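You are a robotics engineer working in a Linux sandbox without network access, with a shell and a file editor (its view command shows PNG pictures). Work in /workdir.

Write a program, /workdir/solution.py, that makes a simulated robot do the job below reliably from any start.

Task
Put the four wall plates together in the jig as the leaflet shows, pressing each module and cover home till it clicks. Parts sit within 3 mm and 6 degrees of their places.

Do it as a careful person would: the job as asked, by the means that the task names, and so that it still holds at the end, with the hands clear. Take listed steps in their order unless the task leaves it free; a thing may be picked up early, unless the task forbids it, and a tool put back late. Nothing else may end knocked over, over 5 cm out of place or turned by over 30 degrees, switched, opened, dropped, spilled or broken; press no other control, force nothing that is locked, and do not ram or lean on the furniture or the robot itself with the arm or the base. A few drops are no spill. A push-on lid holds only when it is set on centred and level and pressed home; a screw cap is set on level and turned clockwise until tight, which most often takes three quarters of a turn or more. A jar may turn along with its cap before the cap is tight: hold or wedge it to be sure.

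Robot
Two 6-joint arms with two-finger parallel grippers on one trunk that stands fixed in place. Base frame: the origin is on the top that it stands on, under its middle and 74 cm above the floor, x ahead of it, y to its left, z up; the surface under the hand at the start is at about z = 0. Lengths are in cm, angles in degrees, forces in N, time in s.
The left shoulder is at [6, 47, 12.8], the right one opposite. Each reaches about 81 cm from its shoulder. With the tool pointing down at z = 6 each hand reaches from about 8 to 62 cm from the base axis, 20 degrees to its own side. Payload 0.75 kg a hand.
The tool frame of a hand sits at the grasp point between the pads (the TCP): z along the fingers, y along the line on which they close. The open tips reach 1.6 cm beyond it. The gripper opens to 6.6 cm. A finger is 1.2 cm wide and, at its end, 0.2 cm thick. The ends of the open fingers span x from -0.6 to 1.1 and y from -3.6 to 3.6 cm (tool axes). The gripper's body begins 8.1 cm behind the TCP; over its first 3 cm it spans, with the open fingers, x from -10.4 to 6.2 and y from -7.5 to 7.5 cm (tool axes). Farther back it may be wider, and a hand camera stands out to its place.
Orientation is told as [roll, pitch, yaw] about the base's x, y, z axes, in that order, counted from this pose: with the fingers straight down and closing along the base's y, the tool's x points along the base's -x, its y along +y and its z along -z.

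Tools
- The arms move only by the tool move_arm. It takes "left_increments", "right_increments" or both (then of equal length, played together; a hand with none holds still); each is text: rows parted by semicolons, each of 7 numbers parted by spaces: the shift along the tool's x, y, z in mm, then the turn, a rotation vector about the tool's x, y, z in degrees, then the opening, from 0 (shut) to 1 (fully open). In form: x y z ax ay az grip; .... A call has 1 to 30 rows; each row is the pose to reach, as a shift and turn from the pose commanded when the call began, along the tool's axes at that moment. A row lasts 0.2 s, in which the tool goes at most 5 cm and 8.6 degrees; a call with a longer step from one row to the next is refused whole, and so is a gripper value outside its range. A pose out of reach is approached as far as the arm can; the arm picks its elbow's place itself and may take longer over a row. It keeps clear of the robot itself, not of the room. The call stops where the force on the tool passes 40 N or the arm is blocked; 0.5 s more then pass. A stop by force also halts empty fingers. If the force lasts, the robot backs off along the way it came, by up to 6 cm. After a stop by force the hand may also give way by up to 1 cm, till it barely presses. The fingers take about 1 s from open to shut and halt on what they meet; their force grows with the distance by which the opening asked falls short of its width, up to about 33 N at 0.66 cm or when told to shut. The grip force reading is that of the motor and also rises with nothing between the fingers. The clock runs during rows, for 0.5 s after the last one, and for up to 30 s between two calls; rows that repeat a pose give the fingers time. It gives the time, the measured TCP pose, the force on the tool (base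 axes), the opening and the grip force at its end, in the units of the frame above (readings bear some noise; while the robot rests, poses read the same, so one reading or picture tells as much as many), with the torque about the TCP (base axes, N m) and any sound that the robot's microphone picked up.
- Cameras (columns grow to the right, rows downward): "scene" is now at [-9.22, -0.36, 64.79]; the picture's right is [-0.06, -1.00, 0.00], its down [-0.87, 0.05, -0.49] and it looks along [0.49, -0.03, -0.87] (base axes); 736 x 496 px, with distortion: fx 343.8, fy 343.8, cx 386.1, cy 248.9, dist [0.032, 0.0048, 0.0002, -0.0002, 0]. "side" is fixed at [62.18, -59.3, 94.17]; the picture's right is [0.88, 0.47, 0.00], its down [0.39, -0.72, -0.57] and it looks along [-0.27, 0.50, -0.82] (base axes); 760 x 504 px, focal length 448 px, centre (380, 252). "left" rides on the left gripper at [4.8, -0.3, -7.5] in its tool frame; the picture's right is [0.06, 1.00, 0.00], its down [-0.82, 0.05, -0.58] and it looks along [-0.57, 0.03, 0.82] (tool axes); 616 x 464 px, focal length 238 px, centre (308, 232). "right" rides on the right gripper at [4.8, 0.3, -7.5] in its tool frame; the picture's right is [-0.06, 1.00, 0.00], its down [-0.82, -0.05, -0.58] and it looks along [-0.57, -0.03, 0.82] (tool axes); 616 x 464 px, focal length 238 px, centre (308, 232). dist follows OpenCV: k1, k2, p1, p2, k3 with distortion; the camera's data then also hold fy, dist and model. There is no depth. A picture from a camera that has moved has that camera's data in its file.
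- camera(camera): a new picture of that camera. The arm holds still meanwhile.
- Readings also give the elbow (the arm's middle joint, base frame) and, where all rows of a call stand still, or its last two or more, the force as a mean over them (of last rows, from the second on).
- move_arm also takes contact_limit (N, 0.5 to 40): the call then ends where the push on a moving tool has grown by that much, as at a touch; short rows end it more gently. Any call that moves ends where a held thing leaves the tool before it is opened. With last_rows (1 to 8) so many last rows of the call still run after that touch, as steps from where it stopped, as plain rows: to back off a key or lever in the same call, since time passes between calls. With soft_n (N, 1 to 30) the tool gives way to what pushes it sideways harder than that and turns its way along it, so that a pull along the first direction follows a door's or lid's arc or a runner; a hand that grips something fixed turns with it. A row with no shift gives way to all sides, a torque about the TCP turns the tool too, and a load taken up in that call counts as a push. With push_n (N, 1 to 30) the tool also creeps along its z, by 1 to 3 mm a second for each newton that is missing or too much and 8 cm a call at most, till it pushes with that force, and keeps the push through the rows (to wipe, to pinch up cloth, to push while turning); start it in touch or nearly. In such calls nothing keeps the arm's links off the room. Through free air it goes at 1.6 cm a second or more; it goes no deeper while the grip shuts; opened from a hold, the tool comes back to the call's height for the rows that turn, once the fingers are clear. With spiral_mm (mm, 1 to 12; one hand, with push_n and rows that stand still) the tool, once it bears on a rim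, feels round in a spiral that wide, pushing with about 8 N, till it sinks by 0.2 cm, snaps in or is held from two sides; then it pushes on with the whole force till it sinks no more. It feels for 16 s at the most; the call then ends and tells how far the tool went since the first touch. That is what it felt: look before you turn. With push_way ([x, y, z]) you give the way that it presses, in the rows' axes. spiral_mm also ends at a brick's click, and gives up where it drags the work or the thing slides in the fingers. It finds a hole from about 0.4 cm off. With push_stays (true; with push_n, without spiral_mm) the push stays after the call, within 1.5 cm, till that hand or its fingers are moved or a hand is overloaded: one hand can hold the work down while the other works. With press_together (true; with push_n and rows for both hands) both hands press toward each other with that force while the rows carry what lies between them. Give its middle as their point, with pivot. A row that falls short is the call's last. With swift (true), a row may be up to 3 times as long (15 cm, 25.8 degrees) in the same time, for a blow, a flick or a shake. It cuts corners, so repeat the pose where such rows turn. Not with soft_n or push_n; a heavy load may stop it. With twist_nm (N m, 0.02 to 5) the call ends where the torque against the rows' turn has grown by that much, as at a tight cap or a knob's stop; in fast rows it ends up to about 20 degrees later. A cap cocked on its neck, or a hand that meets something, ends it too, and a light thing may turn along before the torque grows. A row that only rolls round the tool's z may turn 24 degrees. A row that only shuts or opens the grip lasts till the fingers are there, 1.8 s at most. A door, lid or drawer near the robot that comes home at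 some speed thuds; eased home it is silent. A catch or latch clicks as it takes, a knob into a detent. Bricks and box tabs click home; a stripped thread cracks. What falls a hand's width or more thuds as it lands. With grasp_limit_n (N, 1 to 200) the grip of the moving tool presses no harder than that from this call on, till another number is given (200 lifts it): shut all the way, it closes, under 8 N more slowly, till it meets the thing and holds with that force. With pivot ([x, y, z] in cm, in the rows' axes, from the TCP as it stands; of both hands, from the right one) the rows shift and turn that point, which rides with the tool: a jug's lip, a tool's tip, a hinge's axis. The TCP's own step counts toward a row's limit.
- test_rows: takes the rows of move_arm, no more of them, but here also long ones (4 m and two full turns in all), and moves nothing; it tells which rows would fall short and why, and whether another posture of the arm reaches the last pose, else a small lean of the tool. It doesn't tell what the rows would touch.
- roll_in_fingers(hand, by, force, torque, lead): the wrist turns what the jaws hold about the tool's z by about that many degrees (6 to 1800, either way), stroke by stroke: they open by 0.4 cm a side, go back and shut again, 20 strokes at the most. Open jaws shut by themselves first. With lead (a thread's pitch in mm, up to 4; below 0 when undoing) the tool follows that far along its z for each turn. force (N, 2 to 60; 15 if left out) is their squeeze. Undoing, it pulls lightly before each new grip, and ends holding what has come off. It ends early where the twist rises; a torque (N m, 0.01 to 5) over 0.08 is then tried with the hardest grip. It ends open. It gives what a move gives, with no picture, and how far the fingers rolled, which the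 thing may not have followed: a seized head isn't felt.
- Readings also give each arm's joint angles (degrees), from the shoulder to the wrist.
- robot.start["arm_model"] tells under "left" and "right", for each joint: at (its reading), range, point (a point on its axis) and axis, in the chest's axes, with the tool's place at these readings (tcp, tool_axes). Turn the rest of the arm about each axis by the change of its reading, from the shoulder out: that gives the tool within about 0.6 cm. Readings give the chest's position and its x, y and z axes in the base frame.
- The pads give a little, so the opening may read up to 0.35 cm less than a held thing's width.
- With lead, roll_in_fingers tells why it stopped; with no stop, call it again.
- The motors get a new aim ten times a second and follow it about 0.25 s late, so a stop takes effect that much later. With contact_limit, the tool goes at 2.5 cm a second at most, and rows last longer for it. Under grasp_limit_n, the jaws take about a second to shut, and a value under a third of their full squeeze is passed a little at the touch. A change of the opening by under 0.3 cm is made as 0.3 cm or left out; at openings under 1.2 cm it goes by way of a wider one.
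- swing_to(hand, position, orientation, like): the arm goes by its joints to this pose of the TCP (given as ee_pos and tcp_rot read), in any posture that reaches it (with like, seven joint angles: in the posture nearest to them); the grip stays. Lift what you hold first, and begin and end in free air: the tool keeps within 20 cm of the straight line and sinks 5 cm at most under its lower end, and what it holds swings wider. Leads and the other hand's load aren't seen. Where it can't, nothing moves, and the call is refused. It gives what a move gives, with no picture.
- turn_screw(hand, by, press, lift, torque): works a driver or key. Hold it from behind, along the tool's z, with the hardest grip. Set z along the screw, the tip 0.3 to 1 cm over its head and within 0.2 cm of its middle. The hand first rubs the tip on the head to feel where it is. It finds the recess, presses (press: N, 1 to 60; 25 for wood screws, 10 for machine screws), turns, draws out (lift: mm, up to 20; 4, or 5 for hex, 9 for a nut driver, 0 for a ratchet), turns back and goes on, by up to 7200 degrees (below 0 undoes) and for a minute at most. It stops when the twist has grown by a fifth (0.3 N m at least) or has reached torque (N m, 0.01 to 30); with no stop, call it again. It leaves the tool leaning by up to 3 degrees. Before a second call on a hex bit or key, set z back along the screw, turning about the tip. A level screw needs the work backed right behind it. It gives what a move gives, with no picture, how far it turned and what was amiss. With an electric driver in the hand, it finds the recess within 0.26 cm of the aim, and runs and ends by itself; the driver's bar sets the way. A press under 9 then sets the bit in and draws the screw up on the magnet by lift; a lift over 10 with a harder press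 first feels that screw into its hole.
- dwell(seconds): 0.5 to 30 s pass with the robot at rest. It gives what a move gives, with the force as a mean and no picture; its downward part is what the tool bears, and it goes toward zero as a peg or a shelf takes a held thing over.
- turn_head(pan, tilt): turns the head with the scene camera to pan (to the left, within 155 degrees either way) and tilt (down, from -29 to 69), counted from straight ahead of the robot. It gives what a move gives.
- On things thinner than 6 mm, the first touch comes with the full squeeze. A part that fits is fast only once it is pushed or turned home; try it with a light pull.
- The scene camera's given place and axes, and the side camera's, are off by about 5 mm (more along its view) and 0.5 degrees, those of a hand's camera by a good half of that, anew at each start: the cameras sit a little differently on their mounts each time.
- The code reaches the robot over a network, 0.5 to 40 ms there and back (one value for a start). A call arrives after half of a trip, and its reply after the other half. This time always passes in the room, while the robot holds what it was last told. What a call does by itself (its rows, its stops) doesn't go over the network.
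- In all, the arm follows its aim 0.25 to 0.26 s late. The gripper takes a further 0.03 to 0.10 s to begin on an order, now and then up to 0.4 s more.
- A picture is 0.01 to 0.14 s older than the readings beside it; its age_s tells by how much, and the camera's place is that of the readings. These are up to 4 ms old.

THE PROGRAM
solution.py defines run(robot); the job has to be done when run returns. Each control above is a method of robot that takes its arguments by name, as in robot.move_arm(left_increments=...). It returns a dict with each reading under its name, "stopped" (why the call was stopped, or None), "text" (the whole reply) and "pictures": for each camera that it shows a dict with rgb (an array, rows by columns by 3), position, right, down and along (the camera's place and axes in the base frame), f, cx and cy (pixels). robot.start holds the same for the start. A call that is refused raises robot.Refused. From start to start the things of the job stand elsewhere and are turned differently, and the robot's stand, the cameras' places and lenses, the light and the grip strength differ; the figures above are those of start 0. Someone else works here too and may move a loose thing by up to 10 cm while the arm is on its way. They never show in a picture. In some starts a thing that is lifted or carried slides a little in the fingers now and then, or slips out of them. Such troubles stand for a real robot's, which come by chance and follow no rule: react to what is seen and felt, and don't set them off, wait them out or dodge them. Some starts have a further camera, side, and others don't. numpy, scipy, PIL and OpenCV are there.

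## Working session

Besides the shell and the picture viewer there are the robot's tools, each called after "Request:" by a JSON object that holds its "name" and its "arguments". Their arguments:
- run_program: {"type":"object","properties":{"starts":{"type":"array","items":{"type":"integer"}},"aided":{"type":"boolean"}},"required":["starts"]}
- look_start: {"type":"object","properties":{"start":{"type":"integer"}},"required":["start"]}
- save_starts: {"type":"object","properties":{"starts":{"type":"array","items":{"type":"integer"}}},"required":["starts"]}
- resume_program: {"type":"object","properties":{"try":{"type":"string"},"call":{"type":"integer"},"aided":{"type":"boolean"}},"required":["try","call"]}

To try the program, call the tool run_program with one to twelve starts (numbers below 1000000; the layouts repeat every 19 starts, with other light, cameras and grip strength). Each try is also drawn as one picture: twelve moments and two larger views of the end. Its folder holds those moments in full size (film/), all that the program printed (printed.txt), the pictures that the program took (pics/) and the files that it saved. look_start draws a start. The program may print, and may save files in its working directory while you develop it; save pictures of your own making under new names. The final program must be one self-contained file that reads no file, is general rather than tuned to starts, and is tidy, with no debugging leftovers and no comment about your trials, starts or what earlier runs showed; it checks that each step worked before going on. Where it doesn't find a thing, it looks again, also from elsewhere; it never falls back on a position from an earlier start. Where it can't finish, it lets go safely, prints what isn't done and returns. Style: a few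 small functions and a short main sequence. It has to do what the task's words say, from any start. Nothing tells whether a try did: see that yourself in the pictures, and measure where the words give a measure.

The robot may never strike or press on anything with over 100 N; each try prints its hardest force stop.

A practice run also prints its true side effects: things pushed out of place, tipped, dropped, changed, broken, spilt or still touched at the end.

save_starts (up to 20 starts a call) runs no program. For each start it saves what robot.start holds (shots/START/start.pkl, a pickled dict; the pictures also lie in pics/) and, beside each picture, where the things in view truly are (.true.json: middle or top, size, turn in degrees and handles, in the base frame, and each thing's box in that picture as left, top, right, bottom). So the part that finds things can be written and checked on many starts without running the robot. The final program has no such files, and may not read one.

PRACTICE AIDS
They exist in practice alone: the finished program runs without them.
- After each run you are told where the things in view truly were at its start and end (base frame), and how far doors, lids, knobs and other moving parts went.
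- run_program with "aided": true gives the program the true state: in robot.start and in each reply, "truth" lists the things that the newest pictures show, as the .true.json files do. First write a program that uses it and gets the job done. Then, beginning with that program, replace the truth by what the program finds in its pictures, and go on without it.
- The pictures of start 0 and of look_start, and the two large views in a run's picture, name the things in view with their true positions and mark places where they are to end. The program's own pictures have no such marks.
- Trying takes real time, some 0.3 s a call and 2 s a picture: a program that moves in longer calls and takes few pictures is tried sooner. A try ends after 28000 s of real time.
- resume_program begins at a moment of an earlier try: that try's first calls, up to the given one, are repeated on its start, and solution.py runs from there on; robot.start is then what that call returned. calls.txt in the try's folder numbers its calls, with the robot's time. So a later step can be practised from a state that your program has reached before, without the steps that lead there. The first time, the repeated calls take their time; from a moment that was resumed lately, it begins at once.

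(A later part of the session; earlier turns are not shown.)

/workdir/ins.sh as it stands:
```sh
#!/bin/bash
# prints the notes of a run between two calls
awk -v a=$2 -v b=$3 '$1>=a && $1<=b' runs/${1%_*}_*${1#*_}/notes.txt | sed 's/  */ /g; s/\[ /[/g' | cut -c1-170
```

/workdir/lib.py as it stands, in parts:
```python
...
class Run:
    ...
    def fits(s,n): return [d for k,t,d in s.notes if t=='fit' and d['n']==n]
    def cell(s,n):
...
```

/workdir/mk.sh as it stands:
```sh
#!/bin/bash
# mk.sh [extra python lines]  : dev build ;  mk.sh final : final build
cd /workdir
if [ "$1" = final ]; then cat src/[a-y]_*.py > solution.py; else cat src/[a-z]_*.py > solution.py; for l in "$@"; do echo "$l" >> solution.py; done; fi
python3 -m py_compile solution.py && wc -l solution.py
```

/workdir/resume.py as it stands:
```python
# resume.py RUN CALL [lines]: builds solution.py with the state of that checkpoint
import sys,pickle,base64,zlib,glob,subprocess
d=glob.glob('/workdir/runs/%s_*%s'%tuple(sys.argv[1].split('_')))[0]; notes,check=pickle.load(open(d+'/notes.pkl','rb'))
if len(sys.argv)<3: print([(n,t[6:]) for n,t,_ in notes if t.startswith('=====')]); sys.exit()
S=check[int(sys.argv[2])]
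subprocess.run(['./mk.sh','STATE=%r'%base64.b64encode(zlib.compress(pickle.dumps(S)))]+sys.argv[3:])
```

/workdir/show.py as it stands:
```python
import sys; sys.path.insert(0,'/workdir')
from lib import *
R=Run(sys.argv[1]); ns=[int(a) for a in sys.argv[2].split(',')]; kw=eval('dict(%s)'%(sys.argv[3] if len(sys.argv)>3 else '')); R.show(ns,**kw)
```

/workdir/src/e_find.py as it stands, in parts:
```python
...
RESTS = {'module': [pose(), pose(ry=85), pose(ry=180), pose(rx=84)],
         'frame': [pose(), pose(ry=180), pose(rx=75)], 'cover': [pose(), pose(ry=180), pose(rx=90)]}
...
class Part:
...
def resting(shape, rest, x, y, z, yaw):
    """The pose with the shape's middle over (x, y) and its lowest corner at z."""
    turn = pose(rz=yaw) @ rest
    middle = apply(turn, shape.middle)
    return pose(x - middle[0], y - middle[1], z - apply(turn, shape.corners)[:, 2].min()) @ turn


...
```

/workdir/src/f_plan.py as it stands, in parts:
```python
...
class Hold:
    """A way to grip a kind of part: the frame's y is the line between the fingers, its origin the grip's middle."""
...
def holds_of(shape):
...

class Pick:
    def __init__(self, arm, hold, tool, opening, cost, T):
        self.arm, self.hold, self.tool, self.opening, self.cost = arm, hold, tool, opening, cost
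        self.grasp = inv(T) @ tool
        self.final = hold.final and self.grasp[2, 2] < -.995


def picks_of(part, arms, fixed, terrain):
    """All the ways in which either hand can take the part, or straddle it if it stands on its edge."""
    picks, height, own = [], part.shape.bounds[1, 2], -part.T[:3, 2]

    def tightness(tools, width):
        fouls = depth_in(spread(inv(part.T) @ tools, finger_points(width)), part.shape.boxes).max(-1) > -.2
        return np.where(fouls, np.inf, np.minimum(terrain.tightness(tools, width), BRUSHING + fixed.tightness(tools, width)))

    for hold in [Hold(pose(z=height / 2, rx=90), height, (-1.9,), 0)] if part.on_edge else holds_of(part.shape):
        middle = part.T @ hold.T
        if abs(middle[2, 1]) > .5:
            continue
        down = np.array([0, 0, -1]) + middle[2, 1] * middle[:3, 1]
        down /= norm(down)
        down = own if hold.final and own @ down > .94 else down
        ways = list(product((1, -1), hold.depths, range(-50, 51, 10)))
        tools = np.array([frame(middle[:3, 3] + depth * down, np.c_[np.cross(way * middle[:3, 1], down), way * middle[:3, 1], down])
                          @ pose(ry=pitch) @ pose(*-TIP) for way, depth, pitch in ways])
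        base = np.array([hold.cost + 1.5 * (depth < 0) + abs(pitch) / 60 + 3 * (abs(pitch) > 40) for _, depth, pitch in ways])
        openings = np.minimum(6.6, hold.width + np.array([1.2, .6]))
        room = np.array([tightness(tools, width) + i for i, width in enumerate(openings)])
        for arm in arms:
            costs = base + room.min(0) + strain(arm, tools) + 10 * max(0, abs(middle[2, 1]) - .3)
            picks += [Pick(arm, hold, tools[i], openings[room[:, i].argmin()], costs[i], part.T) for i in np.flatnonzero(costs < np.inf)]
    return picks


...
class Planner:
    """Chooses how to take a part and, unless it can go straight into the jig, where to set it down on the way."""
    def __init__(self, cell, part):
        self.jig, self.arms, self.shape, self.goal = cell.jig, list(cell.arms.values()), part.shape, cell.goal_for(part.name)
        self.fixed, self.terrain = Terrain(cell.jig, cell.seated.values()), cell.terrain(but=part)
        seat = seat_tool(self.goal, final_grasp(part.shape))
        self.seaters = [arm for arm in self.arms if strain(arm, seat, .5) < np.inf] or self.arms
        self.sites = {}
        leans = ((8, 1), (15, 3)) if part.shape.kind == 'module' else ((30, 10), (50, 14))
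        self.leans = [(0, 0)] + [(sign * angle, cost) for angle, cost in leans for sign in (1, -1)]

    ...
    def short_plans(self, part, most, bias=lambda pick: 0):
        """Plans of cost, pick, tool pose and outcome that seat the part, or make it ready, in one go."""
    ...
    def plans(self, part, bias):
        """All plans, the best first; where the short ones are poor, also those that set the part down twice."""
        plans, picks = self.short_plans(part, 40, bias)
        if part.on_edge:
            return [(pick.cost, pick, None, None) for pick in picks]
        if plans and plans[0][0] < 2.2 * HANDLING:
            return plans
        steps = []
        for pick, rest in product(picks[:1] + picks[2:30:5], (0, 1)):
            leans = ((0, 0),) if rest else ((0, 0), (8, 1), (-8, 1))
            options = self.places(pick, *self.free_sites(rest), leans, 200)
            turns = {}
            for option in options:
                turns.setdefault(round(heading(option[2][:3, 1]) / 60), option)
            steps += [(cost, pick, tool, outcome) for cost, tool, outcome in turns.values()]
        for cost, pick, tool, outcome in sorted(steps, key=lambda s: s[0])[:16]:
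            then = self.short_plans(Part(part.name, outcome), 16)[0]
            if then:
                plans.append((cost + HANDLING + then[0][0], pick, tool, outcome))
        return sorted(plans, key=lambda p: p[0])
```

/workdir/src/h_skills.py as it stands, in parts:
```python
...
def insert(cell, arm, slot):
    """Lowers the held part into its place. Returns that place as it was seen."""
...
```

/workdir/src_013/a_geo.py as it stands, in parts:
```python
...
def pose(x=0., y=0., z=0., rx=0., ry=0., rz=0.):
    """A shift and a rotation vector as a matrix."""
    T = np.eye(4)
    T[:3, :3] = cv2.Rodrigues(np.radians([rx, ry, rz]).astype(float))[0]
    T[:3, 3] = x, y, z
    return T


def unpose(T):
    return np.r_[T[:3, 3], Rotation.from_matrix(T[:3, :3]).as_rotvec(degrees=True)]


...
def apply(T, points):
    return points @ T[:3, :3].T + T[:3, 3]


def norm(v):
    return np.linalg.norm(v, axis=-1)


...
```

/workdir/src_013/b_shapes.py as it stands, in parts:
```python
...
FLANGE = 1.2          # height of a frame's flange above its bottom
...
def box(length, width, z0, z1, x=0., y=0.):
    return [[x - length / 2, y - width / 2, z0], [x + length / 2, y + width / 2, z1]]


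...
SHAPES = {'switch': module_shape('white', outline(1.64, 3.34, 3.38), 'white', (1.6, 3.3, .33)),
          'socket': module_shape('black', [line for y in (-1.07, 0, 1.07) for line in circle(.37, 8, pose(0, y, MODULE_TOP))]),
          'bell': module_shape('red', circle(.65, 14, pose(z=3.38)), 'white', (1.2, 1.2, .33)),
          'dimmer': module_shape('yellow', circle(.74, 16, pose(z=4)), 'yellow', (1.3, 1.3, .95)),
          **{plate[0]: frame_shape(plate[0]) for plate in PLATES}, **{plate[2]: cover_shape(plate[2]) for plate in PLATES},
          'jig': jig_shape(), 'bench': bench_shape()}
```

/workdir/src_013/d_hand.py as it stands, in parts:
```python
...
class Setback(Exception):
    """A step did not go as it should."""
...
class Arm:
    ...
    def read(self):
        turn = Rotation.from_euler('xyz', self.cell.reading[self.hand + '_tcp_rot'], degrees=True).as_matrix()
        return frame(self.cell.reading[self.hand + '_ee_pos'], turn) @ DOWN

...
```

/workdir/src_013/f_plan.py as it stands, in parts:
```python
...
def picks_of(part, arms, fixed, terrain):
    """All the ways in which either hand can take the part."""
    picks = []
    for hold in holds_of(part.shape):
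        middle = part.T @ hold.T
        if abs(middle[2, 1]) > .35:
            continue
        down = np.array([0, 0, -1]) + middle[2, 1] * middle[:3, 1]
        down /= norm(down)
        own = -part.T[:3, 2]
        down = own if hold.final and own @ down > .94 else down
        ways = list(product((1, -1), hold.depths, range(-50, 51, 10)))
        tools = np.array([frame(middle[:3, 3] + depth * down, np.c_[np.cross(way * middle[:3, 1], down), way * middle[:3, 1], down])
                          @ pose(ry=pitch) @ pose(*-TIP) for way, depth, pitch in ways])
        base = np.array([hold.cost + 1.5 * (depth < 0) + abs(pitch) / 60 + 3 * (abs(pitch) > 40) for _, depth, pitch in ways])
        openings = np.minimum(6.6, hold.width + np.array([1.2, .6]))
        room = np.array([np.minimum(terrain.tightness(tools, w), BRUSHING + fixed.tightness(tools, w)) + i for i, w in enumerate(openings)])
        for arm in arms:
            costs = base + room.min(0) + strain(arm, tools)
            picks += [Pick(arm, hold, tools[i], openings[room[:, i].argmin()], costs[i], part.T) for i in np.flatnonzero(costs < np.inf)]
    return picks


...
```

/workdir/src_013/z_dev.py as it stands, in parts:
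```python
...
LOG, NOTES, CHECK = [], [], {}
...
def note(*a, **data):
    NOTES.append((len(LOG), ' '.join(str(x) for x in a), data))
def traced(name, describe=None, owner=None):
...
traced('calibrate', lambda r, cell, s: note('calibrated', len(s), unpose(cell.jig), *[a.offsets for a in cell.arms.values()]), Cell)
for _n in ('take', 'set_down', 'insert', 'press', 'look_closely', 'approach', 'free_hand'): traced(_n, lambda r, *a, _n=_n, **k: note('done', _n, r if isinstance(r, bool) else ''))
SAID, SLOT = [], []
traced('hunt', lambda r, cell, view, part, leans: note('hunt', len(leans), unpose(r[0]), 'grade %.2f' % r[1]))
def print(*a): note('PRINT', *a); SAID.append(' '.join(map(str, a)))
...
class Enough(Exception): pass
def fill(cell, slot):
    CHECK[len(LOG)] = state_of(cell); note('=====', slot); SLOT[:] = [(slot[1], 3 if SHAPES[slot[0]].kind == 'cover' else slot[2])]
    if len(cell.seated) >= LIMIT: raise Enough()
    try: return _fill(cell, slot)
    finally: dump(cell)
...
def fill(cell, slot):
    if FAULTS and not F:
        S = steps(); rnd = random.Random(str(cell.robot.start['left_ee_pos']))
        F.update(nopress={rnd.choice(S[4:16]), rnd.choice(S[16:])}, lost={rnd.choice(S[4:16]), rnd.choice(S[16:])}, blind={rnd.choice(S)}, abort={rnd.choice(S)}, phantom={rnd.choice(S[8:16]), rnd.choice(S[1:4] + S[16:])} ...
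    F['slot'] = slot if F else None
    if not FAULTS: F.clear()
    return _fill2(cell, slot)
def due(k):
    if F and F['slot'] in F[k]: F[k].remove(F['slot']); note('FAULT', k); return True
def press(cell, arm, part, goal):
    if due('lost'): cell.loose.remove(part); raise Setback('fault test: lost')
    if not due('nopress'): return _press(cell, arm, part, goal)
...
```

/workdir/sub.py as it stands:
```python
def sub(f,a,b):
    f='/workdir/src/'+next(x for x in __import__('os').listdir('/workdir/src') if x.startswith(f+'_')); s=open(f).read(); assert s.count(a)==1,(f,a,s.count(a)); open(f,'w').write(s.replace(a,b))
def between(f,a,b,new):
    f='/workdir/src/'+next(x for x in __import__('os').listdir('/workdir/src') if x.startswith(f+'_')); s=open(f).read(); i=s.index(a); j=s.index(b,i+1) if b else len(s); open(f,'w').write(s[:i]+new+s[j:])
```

```bash
cd /workdir && cat > /tmp/fd.py <<'E'
import sys; sys.path.insert(0,'/workdir')
from lib import *
R=Run('013_3819'); c=R.cell(787); rnd=np.random.default_rng(int(sys.argv[1]))
def desc(p): 
    cost,pick,tool,out=p
    return 'cost %.1f %s w %.1f x %.1f tilt %.0f'%(cost,pick.arm.hand,pick.hold.width,pick.hold.T[0,3],np.degrees(np.arccos(-pick.tool[2,2])))+('' if tool is None else ' -> tilt %.0f at %s up %.1f'%(np.degrees(np.arccos(-tool[2,2])),out[:3,3].round(0),out[2,2]))
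for name in ('white','grey'):
  if name=='grey': c.seated={}
  c.loose=[p for p in c.loose if p.name!='white']
  for rest in (1,2):
    for x,y in [(50.5,-51),(45,5),(18,5),(30,30),(42,-12),(20,-20),(44,40)]:
        yaw=rnd.uniform(0,360); p=Part(name,resting(SHAPES[name],RESTS[SHAPES[name].kind][rest],x,y,0,yaw)); t=time.time()
        P=Planner(c,p).plans(p,lambda k:0); print(name,rest,x,y,'%.0f'%yaw,'%.1fs'%(time.time()-t),len(P),desc(P[0]) if P else None)
E
python3 /tmp/fd.py 1; ./ins.sh 013_3810 172 200 | grep -v "slide\|width"; ./ins.sh 013_3803 168 190;  ./ins.sh 013_3808 775 800
```

```text
white 1 50.5 -51 184 2.3s 0 None
white 1 45 5 342 2.3s 0 None
white 1 18 5 52 2.3s 0 None
white 1 30 30 342 2.4s 0 None
white 1 42 -12 112 2.2s 0 None
white 1 20 -20 152 2.3s 0 None
white 1 44 40 298 2.4s 0 None
white 2 50.5 -51 147 0.3s 20 cost 1.5 right w 1.2 x 0.0 tilt 0
white 2 45 5 198 0.3s 16 cost 1.9 left w 1.2 x 0.0 tilt 10
white 2 18 5 10 0.2s 17 cost 1.7 left w 1.2 x 0.0 tilt 10
white 2 30 30 271 0.2s 21 cost 1.5 left w 1.2 x 0.0 tilt 0
white 2 42 -12 194 0.2s 15 cost 1.5 right w 1.2 x 0.0 tilt 0
white 2 20 -20 119 0.2s 16 cost 1.5 right w 1.2 x 0.0 tilt 0
white 2 44 40 284 0.3s 22 cost 1.5 left w 1.2 x 0.0 tilt 0
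grey 1 50.5 -51 109 1.8s 0 None
grey 1 45 5 163 2.0s 0 None
grey 1 18 5 48 2.2s 0 None
grey 1 30 30 145 2.0s 0 None
grey 1 42 -12 73 1.9s 0 None
grey 1 20 -20 94 1.9s 0 None
grey 1 44 40 270 1.7s 0 None
grey 2 50.5 -51 101 0.2s 22 cost 1.5 right w 2.0 x 0.0 tilt 15
grey 2 45 5 175 0.2s 16 cost 2.1 right w 2.0 x 0.0 tilt 33
grey 2 18 5 353 0.2s 11 cost 1.5 left w 2.0 x 0.0 tilt 15
grey 2 30 30 346 0.2s 9 cost 1.6 left w 2.0 x 0.0 tilt 15
grey 2 42 -12 261 0.2s 13 cost 1.6 right w 2.0 x 0.0 tilt 15
grey 2 20 -20 195 0.2s 14 cost 1.6 right w 2.0 x 0.0 tilt 15
grey 2 44 40 100 0.2s 22 cost 1.6 left w 2.0 x 0.0 tilt 15
173 FAULT blind
174 held purple top 3.33 grade 1.75 w 5.08 grasp [0.13 0.01 -0.04 -0. 0.22 -0.2 ]
174 done insert 
176 ===== ('switch', 0, 0)
177 travel right to [25.65 -48. 30.4 ] miss [-0.18 -0.07 0.07]
178 survey 15 loose 4 seated t 284.1
179 travel left to [31.64 11.14 7.38] miss [-0.16 0.01 -0.19]
180 hunt 1 [31.39 11.22 3.82 0.46 168.31 -3.91] grade 1.89
180 done look_closely 
180 SETBACK in choose_plan no hand can take the switch
180 SETBACK in approach no hand can take the switch
180 PRINT Trying again: no hand can take the switch.
182 done free_hand 
182 done free_hand 
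183 travel left to [25.65 48. 30.4 ] miss [0.05 0.18 -0.16]
184 survey 15 loose 4 seated t 299.3
185 travel left to [21.65 12. 16.4 ] miss [0.15 0.01 0.06]
187 plan switch [44.81 9.56 1.05] left cost 3.0 w 4.18 open 5.4 tilt 20 [28. 23.39 0. 0. 0. 150. ] ()
189 travel left to [45.65 9.82 4.76] miss [-0.06 -0.05 -0.04]
190 done look_closely 
191 plan switch [43.28 9.37 1.02] left cost 1.5 w 4.18 open 5.4 tilt 10 [28. 23.39 0. 0. 0. 165. ] ()
193 travel left to [44.12 9.66 4.72] miss [-0.03 -0.13 0.03]
194 done look_closely 
195 plan switch [43.34 9.42 1.07] left cost -0.5 w 4.18 open 5.4 tilt 10 [28. 23.39 0. 0. 0. 165. ] ()
195 done approach 
200 held switch top 5.65 grade 1.81 w 4.08 grasp [2.02 0. 0.58 0.18 -76.29 -0.09]
200 done take 
168 travel right to [25.65 -48. 30.4 ] miss [-0.09 -0.2 -0.08]
169 survey 16 loose 4 seated t 288.5
170 plan switch [39.31 20.83 0.97] left cost 3.4 w 4.18 open 5.4 tilt 20 [40.5 23.77 0. 0. 0. 90. ] ()
172 travel left to [38.78 20.13 4.68] miss [0.04 -0.03 -0.07]
173 done look_closely 
174 plan switch [39.34 20.87 0.98] left cost 2.4 w 4.18 open 5.4 tilt 20 [40.5 23.77 0. 0. 0. 90. ] ()
174 done approach 
175 slide left to [38.81 20.16 3. ] miss [0.11 0.08 0.05] F [0.2, -2.5, 3.4]
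176 slide left to [38.81 20.16 0.76] miss [0.05 0.1 -0.98] F [-5.5, 1.3, 20.2]
176 SETBACK in take the fingers did not get round the switch
176 PRINT Trying again: the fingers did not get round the switch.
177 width 6.5 -> 6.48
178 slide left to [39.17 19.73 5.82] miss [-0.03 0.07 -0.09] F [-1.5, 0.1, -5.7]
178 done free_hand 
178 done free_hand 
180 travel left to [25.65 48. 30.4 ] miss [-0.04 0.05 -0.14]
181 survey 16 loose 4 seated t 308.5
182 plan switch [39.34 20.87 0.98] left cost 3.6 w 4.18 open 5.4 tilt 30 [40.5 23.77 0. 0. 0. 105. ] ()
184 travel left to [38.82 20.16 4.7 ] miss [0.05 -0.11 -0.09]
185 hunt 1 [40.49 22.33 0.79 91.32 46.03 -98.06] grade 1.83
185 hunt 17 [40.49 22.33 0.8 91.26 46.05 -98.1 ] grade 1.82
185 done look_closely 
186 plan switch [39.47 20.95 0.94] left cost 1.1 w 4.18 open 5.4 tilt 30 [40.5 23.77 0. 0. 0. 105. ] ()
186 done approach 
187 slide left to [38.94 20.24 2.93] miss [0.1 -0.04 0.04] F [0.7, -2.3, 2.5]
188 slide left to [38.94 20.24 0.71] miss [0.03 -0.11 -0.44] F [-0.4, -3.0, 11.8]
189 slide left to [38.94 20.24 0.71] miss [0.02 -0.12 -0.44] F [-7.7, 9.3, 7.6]
190 slide left to [38.94 20.24 0.71] miss [0.03 -0.1 -0.44] F [-2.5, 1.1, 7.8]
775 slide right to [27.49 -19.52 7.35] miss [0.01 0.03 0.03] F [0.3, 1.3, -4.6]
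775 ===== ('white', 0, 0)
776 travel right to [25.65 -48. 30.4 ] miss [0.06 -0.26 -0.16]
777 survey 4 loose 16 seated t 1333.9
778 plan white [45.82 -29.16 1.22] right cost 1.2 w 6 open 6.6 tilt 23 [43. 5.85 0. -0. -0. -90. ] ()
779 travel right to [45.65 -27.67 4.96] miss [-0.13 0.16 -0.01]
780 done look_closely 
781 plan white [45.84 -29.12 1.28] right cost 0.2 w 6 open 6.6 tilt 23 [43. 5.85 0. -0. -0. -90. ] ()
781 done approach 
782 slide right to [45.67 -27.63 3.33] miss [-0.02 0.19 0.08] F [2.1, 0.0, 3.4]
783 slide right to [45.67 -27.63 3.33] miss [-0.14 0.16 -0.01] F [6.1, 3.9, -3.2]
784 slide right to [45.67 -27.63 3.33] miss [-0.12 0.08 0. ] F [-5.9, -5.8, -0.5]
785 slide right to [45.67 -27.63 0.95] miss [-0.24 0.08 -1.32] F [-3.3, -1.0, 21.7]
785 SETBACK in take the fingers did not get round the white
785 PRINT Trying again: the fingers did not get round the white.
785 done free_hand 
786 width 7.6 -> 6.59
787 slide right to [46. -27.68 6.29] miss [0.21 -0.04 0. ] F [-0.2, 0.7, -5.3]
787 done free_hand 
788 travel right to [25.65 -48. 30.4 ] miss [-0.05 -0.14 0.02]
789 survey 4 loose 16 seated t 1352.8
790 plan white [45.84 -29.12 1.28] right cost 1.2 w 6 open 6.6 tilt 23 [43. 5.85 0. -0. -0. -90. ] ()
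792 travel right to [45.67 -27.63 5.03] miss [-0.16 -0.03 -0.04]
793 hunt 1 [46.14 -29.06 0.73 -9.31 -10.43 98.58] grade 1.77
793 hunt 17 [46.14 -29.06 0.73 -9.31 -10.43 98.58] grade 1.77
793 done look_closely 
794 plan white [46.01 -29.07 1.33] right cost 0.2 w 6 open 6.6 tilt 32 [43. 5.85 0. -0. -0. -90. ] ()
794 done approach 
795 slide right to [46.08 -29.06 3.38] miss [-0.01 0. -0.03] F [-6.8, -6.6, 1.3]
796 slide right to [46.08 -29.06 0.99] miss [-0.02 0.05 -0.29] F [-2.3, 0.4, 10.0]
797 width 0.0 -> 5.91
798 slide right to [45.98 -29.12 4.72] miss [0.08 -0.07 0.04] F [0.9, 0.0, -5.7]
799 held white top 6.01 grade 1.61 w 5.91 grasp [0.87 -0.01 -0.16 -0.82 -30.69 0.38]
799 done take 
```

```bash
cd /workdir && python3 show.py 013_3810 180,190,194 "cols=3,crop=(138,70,478,400),scale=1.5,out='tmp/b.png'"; python3 show.py 013_3803 173,185,192 "cols=3,crop=(138,70,478,400),scale=1.5,out='tmp/c.png'"; python3 show.py 013_3808 780,793,799 "cols=3,crop=(138,70,478,400),scale=1.5,out='tmp/d.png'"; python3 -c "
import cv2,numpy as np
cv2.imwrite('tmp/a.png',np.vstack([cv2.imread('tmp/%s.png'%k) for k in 'bcd']))"; ./ins.sh 013_3803 190 196; python3 - <<'E'
from lib import *
for r,ns,name in (('013_3803',(173,185),'switch'),('013_3808',(780,793),'white')):
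    R=Run(r)
    for n in ns:
        f=R.fits(n)[0]; m=apply(f['T'],SHAPES[f['name']].middle)
        print(r,n,unpose(f['T']),m,[t for t in R.log[n-1][2]['truth'] if norm(np.array(t['centre'])-m)<3])
E
```

```text
190 slide left to [38.94 20.24 0.71] miss [0.03 -0.1 -0.44] F [-2.5, 1.1, 7.8]
191 width 0.0 -> 4.11
192 slide left to [38.51 20.8 4.62] miss [0.02 -0.12 -0.11] F [-0.9, 0.5, -6.0]
193 held switch top 5.82 grade 1.65 w 4.1 grasp [-1.26 0.03 0.67 -0.53 55.81 -0.67]
193 done take 
195 travel left to [40.52 23.82 5.21] miss [0.09 0.02 -0.05]
196 held switch top 6.19 grade 1.73 w 4.1 grasp [-1.21 0.04 0.67 -1.28 54.67 -0.85]
013_3803 173 [ 40.33  22.23   0.84  90.26  46.26 -98.63] [39.34 20.87  0.98] []
013_3803 185 [ 40.48  22.3    0.81  91.14  45.85 -98.35] [39.47 20.95  0.94] []
013_3808 780 [ 45.96 -29.1    0.7   -8.61 -10.7   98.6 ] [ 45.84 -29.12   1.28] [{'name': 'white cover plate', 'centre': [46.3, -28.7, 1.2], 'size': [6.0, 11.0, 1.2], 'yaw': -170.0, 'tilt': 12, 'foot_top_z': [0.0, 2.4]}]
013_3808 793 [ 46.13 -29.05   0.74  -9.37 -10.65  98.58] [ 46.01 -29.07   1.33] [{'name': 'white cover plate', 'centre': [46.5, -28.6, 1.2], 'size': [6.0, 11.0, 1.2], 'yaw': -170.0, 'tilt': 12, 'foot_top_z': [0.0, 2.4]}]
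```

View /workdir/tmp/a.png

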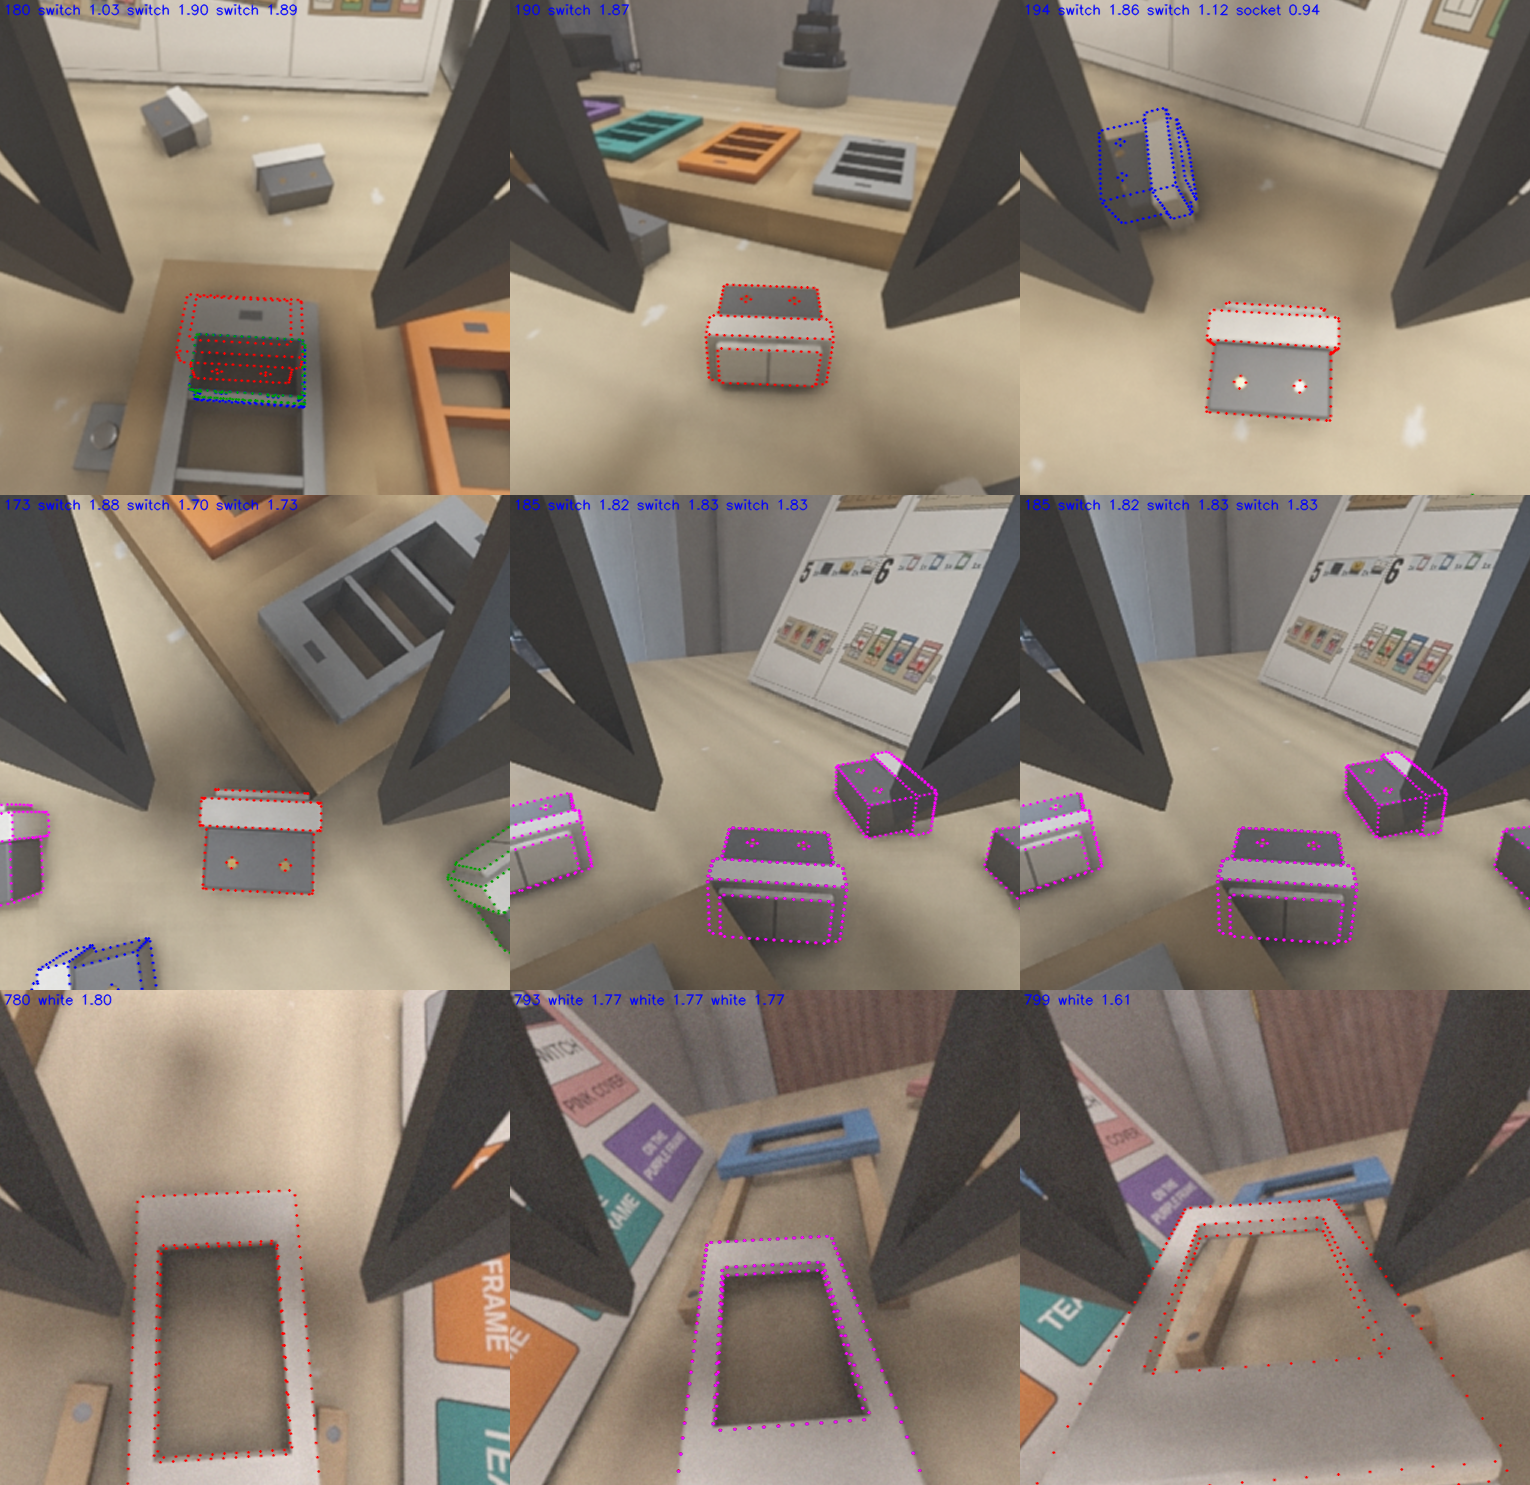

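```bash
cd /workdir && python3 - <<'E'
from sub import *
sub('f',"((30, 10), (50, 14))","((30, 10), (50, 14), (68, 18))")
sub('f',"plans, picks = self.short_plans(part, 40, bias)","plans, picks = self.short_plans(part, None if part.T[2, 2] < -.5 else 40, bias)")
E
sed -i 's/for rest in (1,2)/for rest in (1,)/' /tmp/fd.py; python3 /tmp/fd.py 1
```

```text
white 1 50.5 -51 184 2.8s 17 cost 28.0 right w 6.0 x -1.5 tilt 30 -> tilt 82 at [46. 16.  0.] up 1.0
white 1 45 5 342 3.0s 16 cost 34.4 left w 6.0 x 0.0 tilt 10 -> tilt 10 at [33. 23.  1.] up -1.0
white 1 18 5 52 3.0s 16 cost 34.7 left w 6.0 x 0.0 tilt 0 -> tilt 0 at [30. 23.  1.] up -1.0
white 1 30 30 342 3.6s 35 cost 26.8 left w 6.0 x -1.5 tilt 30 -> tilt 82 at [26. 23.  0.] up 1.0
white 1 42 -12 112 3.0s 18 cost 27.4 right w 6.0 x 1.5 tilt 30 -> tilt 82 at [46. 16.  0.] up 1.0
white 1 20 -20 152 2.6s 8 cost 35.2 right w 6.0 x 0.0 tilt 10 -> tilt 10 at [43. -4.  1.] up -1.0
white 1 44 40 298 4.3s 38 cost 27.0 left w 6.0 x 0.0 tilt 30 -> tilt 82 at [26. 23.  0.] up 1.0
grey 1 50.5 -51 147 2.1s 0 None
grey 1 45 5 198 2.0s 0 None
grey 1 18 5 10 1.8s 0 None
grey 1 30 30 271 1.9s 0 None
grey 1 42 -12 194 2.0s 0 None
grey 1 20 -20 119 1.9s 0 None
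grey 1 44 40 284 2.0s 0 None
```

```bash
cd /workdir && python3 - <<'E'
from sub import *
sub('f','''class Pick:''','''def holds_for(part):
    """A plate on its edge is straddled, a frame that lies face down is taken by its box."""
    height = part.shape.bounds[1, 2]
    if part.on_edge:
        return [Hold(pose(z=height / 2, rx=90), height, (-1.9,), 0)]
    if part.shape.kind == 'frame' and part.T[2, 2] < 0:
        return [Hold(pose(x, 0, FLANGE / 2), 4.5, (.1,), .5 * abs(x)) for x in (0, -1.5, 1.5, -3, 3)]
    return holds_of(part.shape)


class Pick:''')
sub('f','''    """All the ways in which either hand can take the part, or straddle it if it stands on its edge."""
    picks, height, own = [], part.shape.bounds[1, 2], -part.T[:3, 2]
''','''    """All the ways in which either hand can take the part."""
    picks, own = [], -part.T[:3, 2]
''')
sub('f',"for hold in [Hold(pose(z=height / 2, rx=90), height, (-1.9,), 0)] if part.on_edge else holds_of(part.shape):","for hold in holds_for(part):")
s=open('src/z_dev.py').read()
s=s.replace("def fill(cell, slot):\n    CHECK","def fill(cell, slot):\n    if slot in cell.seated: return\n    CHECK")
s=s.replace("('take', 'set_down',","('surround', 'tip_over', 'finish', 'take', 'set_down',")
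s=s.replace("SAID, SLOT = [], []","traced('look_into', lambda r, *a: note('look_into', bool(r)))\nSAID, SLOT = [], []")
s+='''
START_WARY = False
_deliver = deliver
def deliver(cell, slot):
    global START_WARY
    if START_WARY: START_WARY = False; raise Setback('fault test: wary')
    return _deliver(cell, slot)
'''
s=s.replace("if due('lost'): cell.loose.remove(part); raise","if due('lost'): cell.loose.pop(); raise")
open('src/z_dev.py','w').write(s)
s=open('resume.py').read()
s=s.replace("S=check[int(sys.argv[2])]","S={**{n:d['state'] for n,t,d in notes if 'state' in d},**check}[int(sys.argv[2])]")
open('resume.py','w').write(s)
E
python3 /tmp/fd.py 1 | grep grey; grep "survey" runs/013_*3819/notes.txt | tail -14; python3 resume.py 013_3819 785
```

```text
grey 1 50.5 -51 147 1.7s 12 cost 27.6 right w 4.5 x 0.0 tilt 40 -> tilt 72 at [43. 16.  0.] up 1.0
grey 1 45 5 198 1.9s 7 cost 27.6 left w 4.5 x -1.5 tilt 30 -> tilt 82 at [23. 21.  0.] up 1.0
grey 1 18 5 10 1.8s 4 cost 27.5 left w 4.5 x -1.5 tilt 30 -> tilt 82 at [23. 21.  0.] up 1.0
grey 1 30 30 271 2.3s 14 cost 26.9 left w 4.5 x 0.0 tilt 40 -> tilt 72 at [26. 21.  0.] up 1.0
grey 1 42 -12 194 1.6s 5 cost 28.3 right w 4.5 x -1.5 tilt 30 -> tilt 82 at [43. 11.  0.] up 1.0
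grey 1 20 -20 119 1.6s 8 cost 28.7 right w 4.5 x 1.5 tilt 30 -> tilt 82 at [13. 26.  0.] up 1.0
grey 1 44 40 284 2.3s 16 cost 26.8 left w 4.5 x 0.0 tilt 40 -> tilt 72 at [23. 21.  0.] up 1.0
787 survey 4 loose 16 seated t 1354.8
804 survey 3 loose 16 seated t 1382.6
811 survey 4 loose 16 seated t 1426.0
821 survey 3 loose 16 seated t 1475.2
832 survey 4 loose 16 seated t 1534.2
853 survey 4 loose 16 seated t 1656.3
860 survey 4 loose 16 seated t 1699.0
867 survey 4 loose 16 seated t 1741.9
874 survey 3 loose 16 seated t 1776.2
875 survey 3 loose 16 seated t 1776.2
882 survey 3 loose 16 seated t 1812.1
888 survey 3 loose 16 seated t 1836.5
894 survey 3 loose 16 seated t 1861.0
900 survey 3 loose 16 seated t 1885.0
1742 solution.py
```

Request:
{"name": "resume_program", "arguments": {"try": "013_start3819", "call": 785, "aided": true}}

```text
start 3819: the program ran to its end; ended at 1572 s after 152 calls; force stops 0; side effects: none; picture: runs/015_start3819/film.png
truly, at the start (base frame, cm): grey module frame middle [27.1, 39.8, 1.0], turned 131.0 degrees; orange module frame middle [39.8, 28.4, 1.0], turned 176.0 degrees; teal module frame middle [28.2, 27.9, 1.0], turned -57.0 degrees; purple module frame middle [46.5, 37.7, 1.0], turned -88.0 degrees; white switch module middle [42.3, -10.0, 1.1], turned 72.0 degrees; red bell module middle [46.4, -20.4, 1.1], turned -168.0 degrees; white switch module middle [47.5, 26.1, 1.1], turned 1.0 degrees; white cover plate middle [45.9, -48.2, 1.3], turned -91.0 degrees; yellow dimmer module middle [14.1, 8.6, 1.1], turned -21.0 degrees; black socket module middle [47.5, 3.0, 1.1], turned -178.0 degrees; yellow dimmer module middle [47.4, -29.5, 1.1], turned -115.0 degrees; green cover plate middle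 [33.5, -32.9, 1.5], turned 148.0 degrees; black socket module middle [43.5, 48.5, 1.1], turned 34.0 degrees; white switch module middle [46.0, 12.7, 1.1], turned -39.0 degrees; black socket module middle [36.9, 19.5, 1.1], turned -178.0 degrees; blue cover plate middle [46.5, -40.7, 1.8], turned -90.0 degrees
truly, at the end (base frame, cm): grey module frame middle [30.1, 11.2, 2.2], turned 90.0 degrees; orange module frame middle [30.1, 2.8, 2.2], turned 90.0 degrees; teal module frame middle [30.1, -5.8, 2.2], turned -90.0 degrees; purple module frame middle [30.1, -14.2, 2.2], turned 90.0 degrees; white switch module middle [30.1, -5.8, 2.8], turned -91.0 degrees; red bell module middle [30.1, 11.2, 2.9], turned 90.0 degrees; white switch module middle [27.8, 11.1, 2.8], turned -90.0 degrees; white cover plate middle [30.1, 11.2, 3.1], turned 90.0 degrees; yellow dimmer module middle [32.4, 2.8, 3.1], turned -90.0 degrees; black socket module middle [30.1, 2.8, 2.6], turned 90.0 degrees; yellow dimmer module middle [27.8, 2.8, 3.1], turned 90.0 degrees; green cover plate middle [30.1, 2.8, 3.1], turned -90.0 degrees; black socket module middle [27.8, -5.8, 2.7], turned 90.0 degrees; white switch module middle [32.4, 11.1, 2.9], turned -90.0 degrees; black socket module middle [30.1, -14.2, 2.7], turned 91.0 degrees; blue cover plate middle [30.1, -5.8, 3.1], turned -90.0 degrees
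1 prints; All four wall plates are together. | seated 20 calls 152 sim 1572 real 334 cpu 24
```

```bash
cd /workdir && ./ins.sh 015_3819 0 16 | grep -v "=====" ; python3 resume.py 013_3819 804 "START_WARY = True" "LIMIT = 17"
```

```text
1 travel right to [25.65 -48. 30.4 ] miss [0.04 -0.13 0.04]
2 survey 4 loose 16 seated t 1354.7
3 plan white [46.21 -47.89 1.1 ] right cost 4.2 w 2 open 3.2 tilt 10 [43. 3.18 0. 0. 0. 90. ] ()
4 travel right to [41.77 -47.73 4.48] miss [-0.24 -0.16 -0.05]
5 done look_closely 
6 plan white [45.61 -48.35 1.34] right cost 0.0 w 6 open 6.6 tilt 31 [43. 5.68 0. -0. -0. -90. ] ()
7 travel right to [45.59 -49.02 5.01] miss [0.13 -0.13 -0.03]
8 done look_closely 
9 plan white [45.73 -48.25 1.42] right cost -2.0 w 6 open 6.6 tilt 30 [43. 5.68 0. -0. -0. -90. ] ()
9 done approach 
10 slide right to [45.73 -48.68 3.56] miss [0.12 -0.05 -0.05] F [2.2, -0.5, 2.7]
11 slide right to [45.73 -48.68 3.56] miss [-0.07 -0.15 -0.17] F [-8.4, 0.3, 0.1]
12 slide right to [45.73 -48.68 3.56] miss [0.1 -0.14 0.03] F [7.3, -0.1, 1.0]
13 slide right to [45.73 -48.68 3.56] miss [-0.06 0. -0.11] F [-7.7, 0.8, -0.4]
14 slide right to [45.74 -48.18 1.08] miss [0.02 0.02 -0.12] F [3.2, -1.9, 6.1]
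14 done surround 
15 width 0.0 -> 5.94
16 slide right to [45.69 -48.28 4.65] miss [-0.05 -0.06 -0.03] F [-0.5, -0.1, -5.8]
1744 solution.py
```

Request:
{"name": "resume_program", "arguments": {"try": "013_start3819", "call": 804, "aided": true}}

```text
start 3819: the program ran to its end; ended at 1676 s after 79 calls; force stops 0; side effects: none; picture: runs/016_start3819/film.png
truly, at the start (base frame, cm): grey module frame middle [27.1, 39.8, 1.0], turned 131.0 degrees; orange module frame middle [39.8, 28.4, 1.0], turned 176.0 degrees; teal module frame middle [28.2, 27.9, 1.0], turned -57.0 degrees; purple module frame middle [46.5, 37.7, 1.0], turned -88.0 degrees; white switch module middle [42.3, -10.0, 1.1], turned 72.0 degrees; red bell module middle [46.4, -20.4, 1.1], turned -168.0 degrees; white switch module middle [47.5, 26.1, 1.1], turned 1.0 degrees; white cover plate middle [45.9, -48.2, 1.3], turned -91.0 degrees; yellow dimmer module middle [14.1, 8.6, 1.1], turned -21.0 degrees; black socket module middle [47.5, 3.0, 1.1], turned -178.0 degrees; yellow dimmer module middle [47.4, -29.5, 1.1], turned -115.0 degrees; green cover plate middle [33.5, -32.9, 1.5], turned 148.0 degrees; black socket module middle [43.5, 48.5, 1.1], turned 34.0 degrees; white switch module middle [46.0, 12.7, 1.1], turned -39.0 degrees; black socket module middle [36.9, 19.5, 1.1], turned -178.0 degrees; blue cover plate middle [46.5, -40.7, 1.8], turned -90.0 degrees
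truly, at the end (base frame, cm): grey module frame middle [30.1, 11.2, 2.2], turned 90.0 degrees; orange module frame middle [30.1, 2.7, 2.2], turned 90.0 degrees; teal module frame middle [30.1, -5.8, 2.2], turned -90.0 degrees; purple module frame middle [30.0, -14.3, 2.2], turned 90.0 degrees; white switch module middle [30.1, -5.8, 2.8], turned -91.0 degrees; red bell module middle [30.1, 11.1, 2.9], turned 90.0 degrees; white switch module middle [27.8, 11.1, 2.8], turned -90.0 degrees; white cover plate middle [30.1, 11.2, 3.1], turned -90.0 degrees; yellow dimmer module middle [32.4, 2.7, 3.1], turned -90.0 degrees; black socket module middle [30.1, 2.8, 2.6], turned 90.0 degrees; yellow dimmer module middle [27.8, 2.7, 3.1], turned 90.0 degrees; green cover plate middle [33.5, -32.9, 1.5], turned 148.0 degrees; black socket module middle [27.8, -5.8, 2.7], turned 90.0 degrees; white switch module middle [32.4, 11.1, 2.9], turned -90.0 degrees; black socket module middle [30.0, -14.3, 2.7], turned 90.0 degrees; blue cover plate middle [46.5, -40.7, 1.8], turned -89.0 degrees
2 prints; Trying again: fault test: wary.; Trying again: the white had to be tipped over first. | seated 17 calls 79 sim 1676 real 606 cpu 294
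```

```bash
cd /workdir && ./ins.sh 016_3819 0 60 | grep -v "=====\|done" ; python3 resume.py 013_3819 853 "START_WARY = True" "LIMIT = 17"
```

```text
0 PRINT Trying again: fault test: wary.
1 travel left to [30.17 10.93 7.25] miss [-0.2 -0.15 -0.04]
2 look_into False
3 travel left to [25.65 48. 30.4 ] miss [0.14 0.02 -0.04]
4 survey 4 loose 16 seated t 1391.1
5 plan white [48.73 -47.98 1.2 ] right cost 4.2 w 2 open 3.2 tilt 10 [43. 3.18 0. -0. -0. -90. ] ()
7 swing right to [53.22 -47.93 4.47] miss [0.05 0.31 -1.72]
7 travel right to [53.22 -47.93 4.47] miss [0.05 0.31 -1.72]
8 hunt 1 [47.26 -46.92 2.97 92.37 -0.47 -0.26] grade 1.48
8 hunt 17 [47.26 -46.92 2.97 92.37 -0.47 -0.26] grade 1.48
9 plan white [47.25 -47.52 2.94] right cost 0.5 w 1.2 open 2.4 tilt 2 final ()
10 travel right to [47.25 -47.75 8.45] miss [-0. 0.02 -0.03]
11 hunt 1 [46.51 -46.78 3.31 89.54 -3.28 2.8 ] grade 1.79
11 hunt 17 [46.51 -46.78 3.31 89.54 -3.28 2.8 ] grade 1.79
12 plan white [46.45 -47.38 3.4 ] right cost -1.5 w 1.2 open 2.4 tilt 0 final ()
13 slide right to [46.45 -47.36 7.39] miss [0.06 0.07 -0.02] F [10.2, -1.0, -0.4]
14 slide right to [46.45 -47.37 5.3 ] miss [-0.06 0.08 0.06] F [0.9, -0.3, 3.2]
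15 slide right to [46.53 -42.45 5.24] miss [0.03 -0. 0.02] F [-6.2, -1.8, -0.3]
15 SETBACK in tip_over the white had to be tipped over first
15 PRINT Trying again: the white had to be tipped over first.
16 width 3.4 -> 3.38
17 slide right to [46.54 -42.4 9.21] miss [0.01 -0.06 0.07] F [-0.8, 0.8, -5.9]
18 travel right to [25.65 -48. 30.4 ] miss [0.34 -0.06 -0.11]
19 travel left to [30.17 10.93 7.25] miss [-0.19 0.08 -0.11]
20 look_into False
21 travel left to [25.65 48. 30.4 ] miss [0.14 0.1 -0.01]
22 survey 4 loose 16 seated t 1482.9
23 plan white [48.03 -48.2 1.1 ] right cost 2.2 w 6 open 6.6 tilt 10 [43. 3.18 0. 0. 0. 90. ] ()
24 travel right to [45.04 -48.4 4.45] miss [0.02 -0.15 0.01]
25 hunt 1 [46.8 -46.73 2.31 -1.71 179.59 -3.84] grade 1.40
25 hunt 17 [46.69 -46.66 1.39 24.52 0.41 1.21] grade 1.68
26 plan white [46.69 -46.91 1.93] right cost 0.6 w 6 open 6.6 tilt 31 [43. 3.18 0. -0. -0. -90. ] ()
27 travel right to [46.73 -48.87 6.23] miss [0.04 0.02 0.02]
28 hunt 1 [46.8 -47.09 2.87 -1.59 178.4 19.08] grade 1.56
28 hunt 17 [46.81 -46.58 1.39 23.81 -0.17 1.11] grade 1.80
29 plan white [46.82 -46.81 1.93] right cost -1.4 w 6 open 6.6 tilt 31 [43. 3.18 0. 0. 0. 90. ] ()
31 travel right to [46.86 -48.74 6.22] miss [0.15 0.06 0.02]
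32 hunt 1 [46.74 -47.11 2.79 -1.6 178.5 20.32] grade 1.56
32 hunt 17 [46.7 -46.57 1.31 23.74 -0.22 1.1 ] grade 1.81
33 plan white [46.7 -46.82 1.87] right cost -7.6 w 6 open 6.6 tilt 31 [43. 3.18 0. 0. 0. 90. ] ()
34 slide right to [48.23 -47.94 4.48] miss [0.07 -0.09 0.05] F [-8.2, 1.0, 1.4]
35 slide right to [48.23 -47.94 4.48] miss [0.07 -0.05 -0.01] F [-6.9, 3.5, 1.1]
36 slide right to [48.2 -46.65 1.57] miss [0.03 0.19 -0.27] F [-2.8, -2.8, 10.9]
37 slide right to [48.2 -46.65 1.57] miss [0.03 0.2 -0.28] F [-1.4, -2.3, 11.1]
38 slide right to [48.2 -46.65 1.57] miss [0.03 0.19 -0.28] F [-2.0, -2.8, 10.5]
39 width 0.0 -> 5.9
40 slide right to [48.2 -46.95 5.21] miss [0.1 -0.08 -0.03] F [0.0, 0.5, -6.2]
41 held white top 7.06 grade 1.78 w 5.9 grasp [0.97 0.01 -0.06 0.46 20.06 -0.37]
43 swing right to [42.99 4.68 3.03] miss [0.08 -0.03 0.11]
43 travel right to [42.99 4.68 3.03] miss [0.08 -0.03 0.11]
44 held white top 3.65 grade 1.61 w 5.9 grasp [0.94 0.02 -0.08 0.91 20.43 -0.17]
45 slide right to [42.99 4.68 0.53] miss [0.06 0.06 -0.1 ] F [4.4, 5.8, 6.3]
46 width 7.2 -> 6.59
47 slide right to [42.89 4.54 3.92] miss [0.09 0.07 -0.14] F [-0.3, -0.3, -6.3]
48 plan white [43. 3.18 0.6 ] left cost 0.8 w 6 open 6.6 tilt 0 final ()
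50 travel right to [25.65 -48. 30.4 ] miss [-0.14 -0.14 0.18]
52 travel left to [43. 3.18 3.7 ] miss [0.2 -0. -0.06]
53 hunt 1 [42.83 3.13 -0.01 -0.54 -0.06 90.03] grade 1.81
53 hunt 17 [42.7 3.18 1.5 -121.26 121.25 -12.12] grade 1.63
54 plan white [42.83 3.13 0.61] left cost -0.3 w 6 open 6.6 tilt 1 final ()
55 slide left to [42.82 3.13 2.07] miss [0.1 0.11 -0.23] F [9.7, -13.4, -0.2]
56 slide left to [42.82 3.13 2.07] miss [0.09 -0.1 0.22] F [-2.2, 2.9, 2.3]
57 slide left to [42.82 3.13 2.07] miss [-0.26 0.13 -0.29] F [10.8, -13.4, -1.3]
58 slide left to [42.82 3.13 2.07] miss [0.09 -0.12 0.15] F [-0.6, 0.4, 1.6]
59 slide left to [42.83 3.13 0.26] miss [0.01 -0.16 0.21] F [3.6, -5.5, 6.1]
60 width 0.0 -> 5.9
1744 solution.py
```

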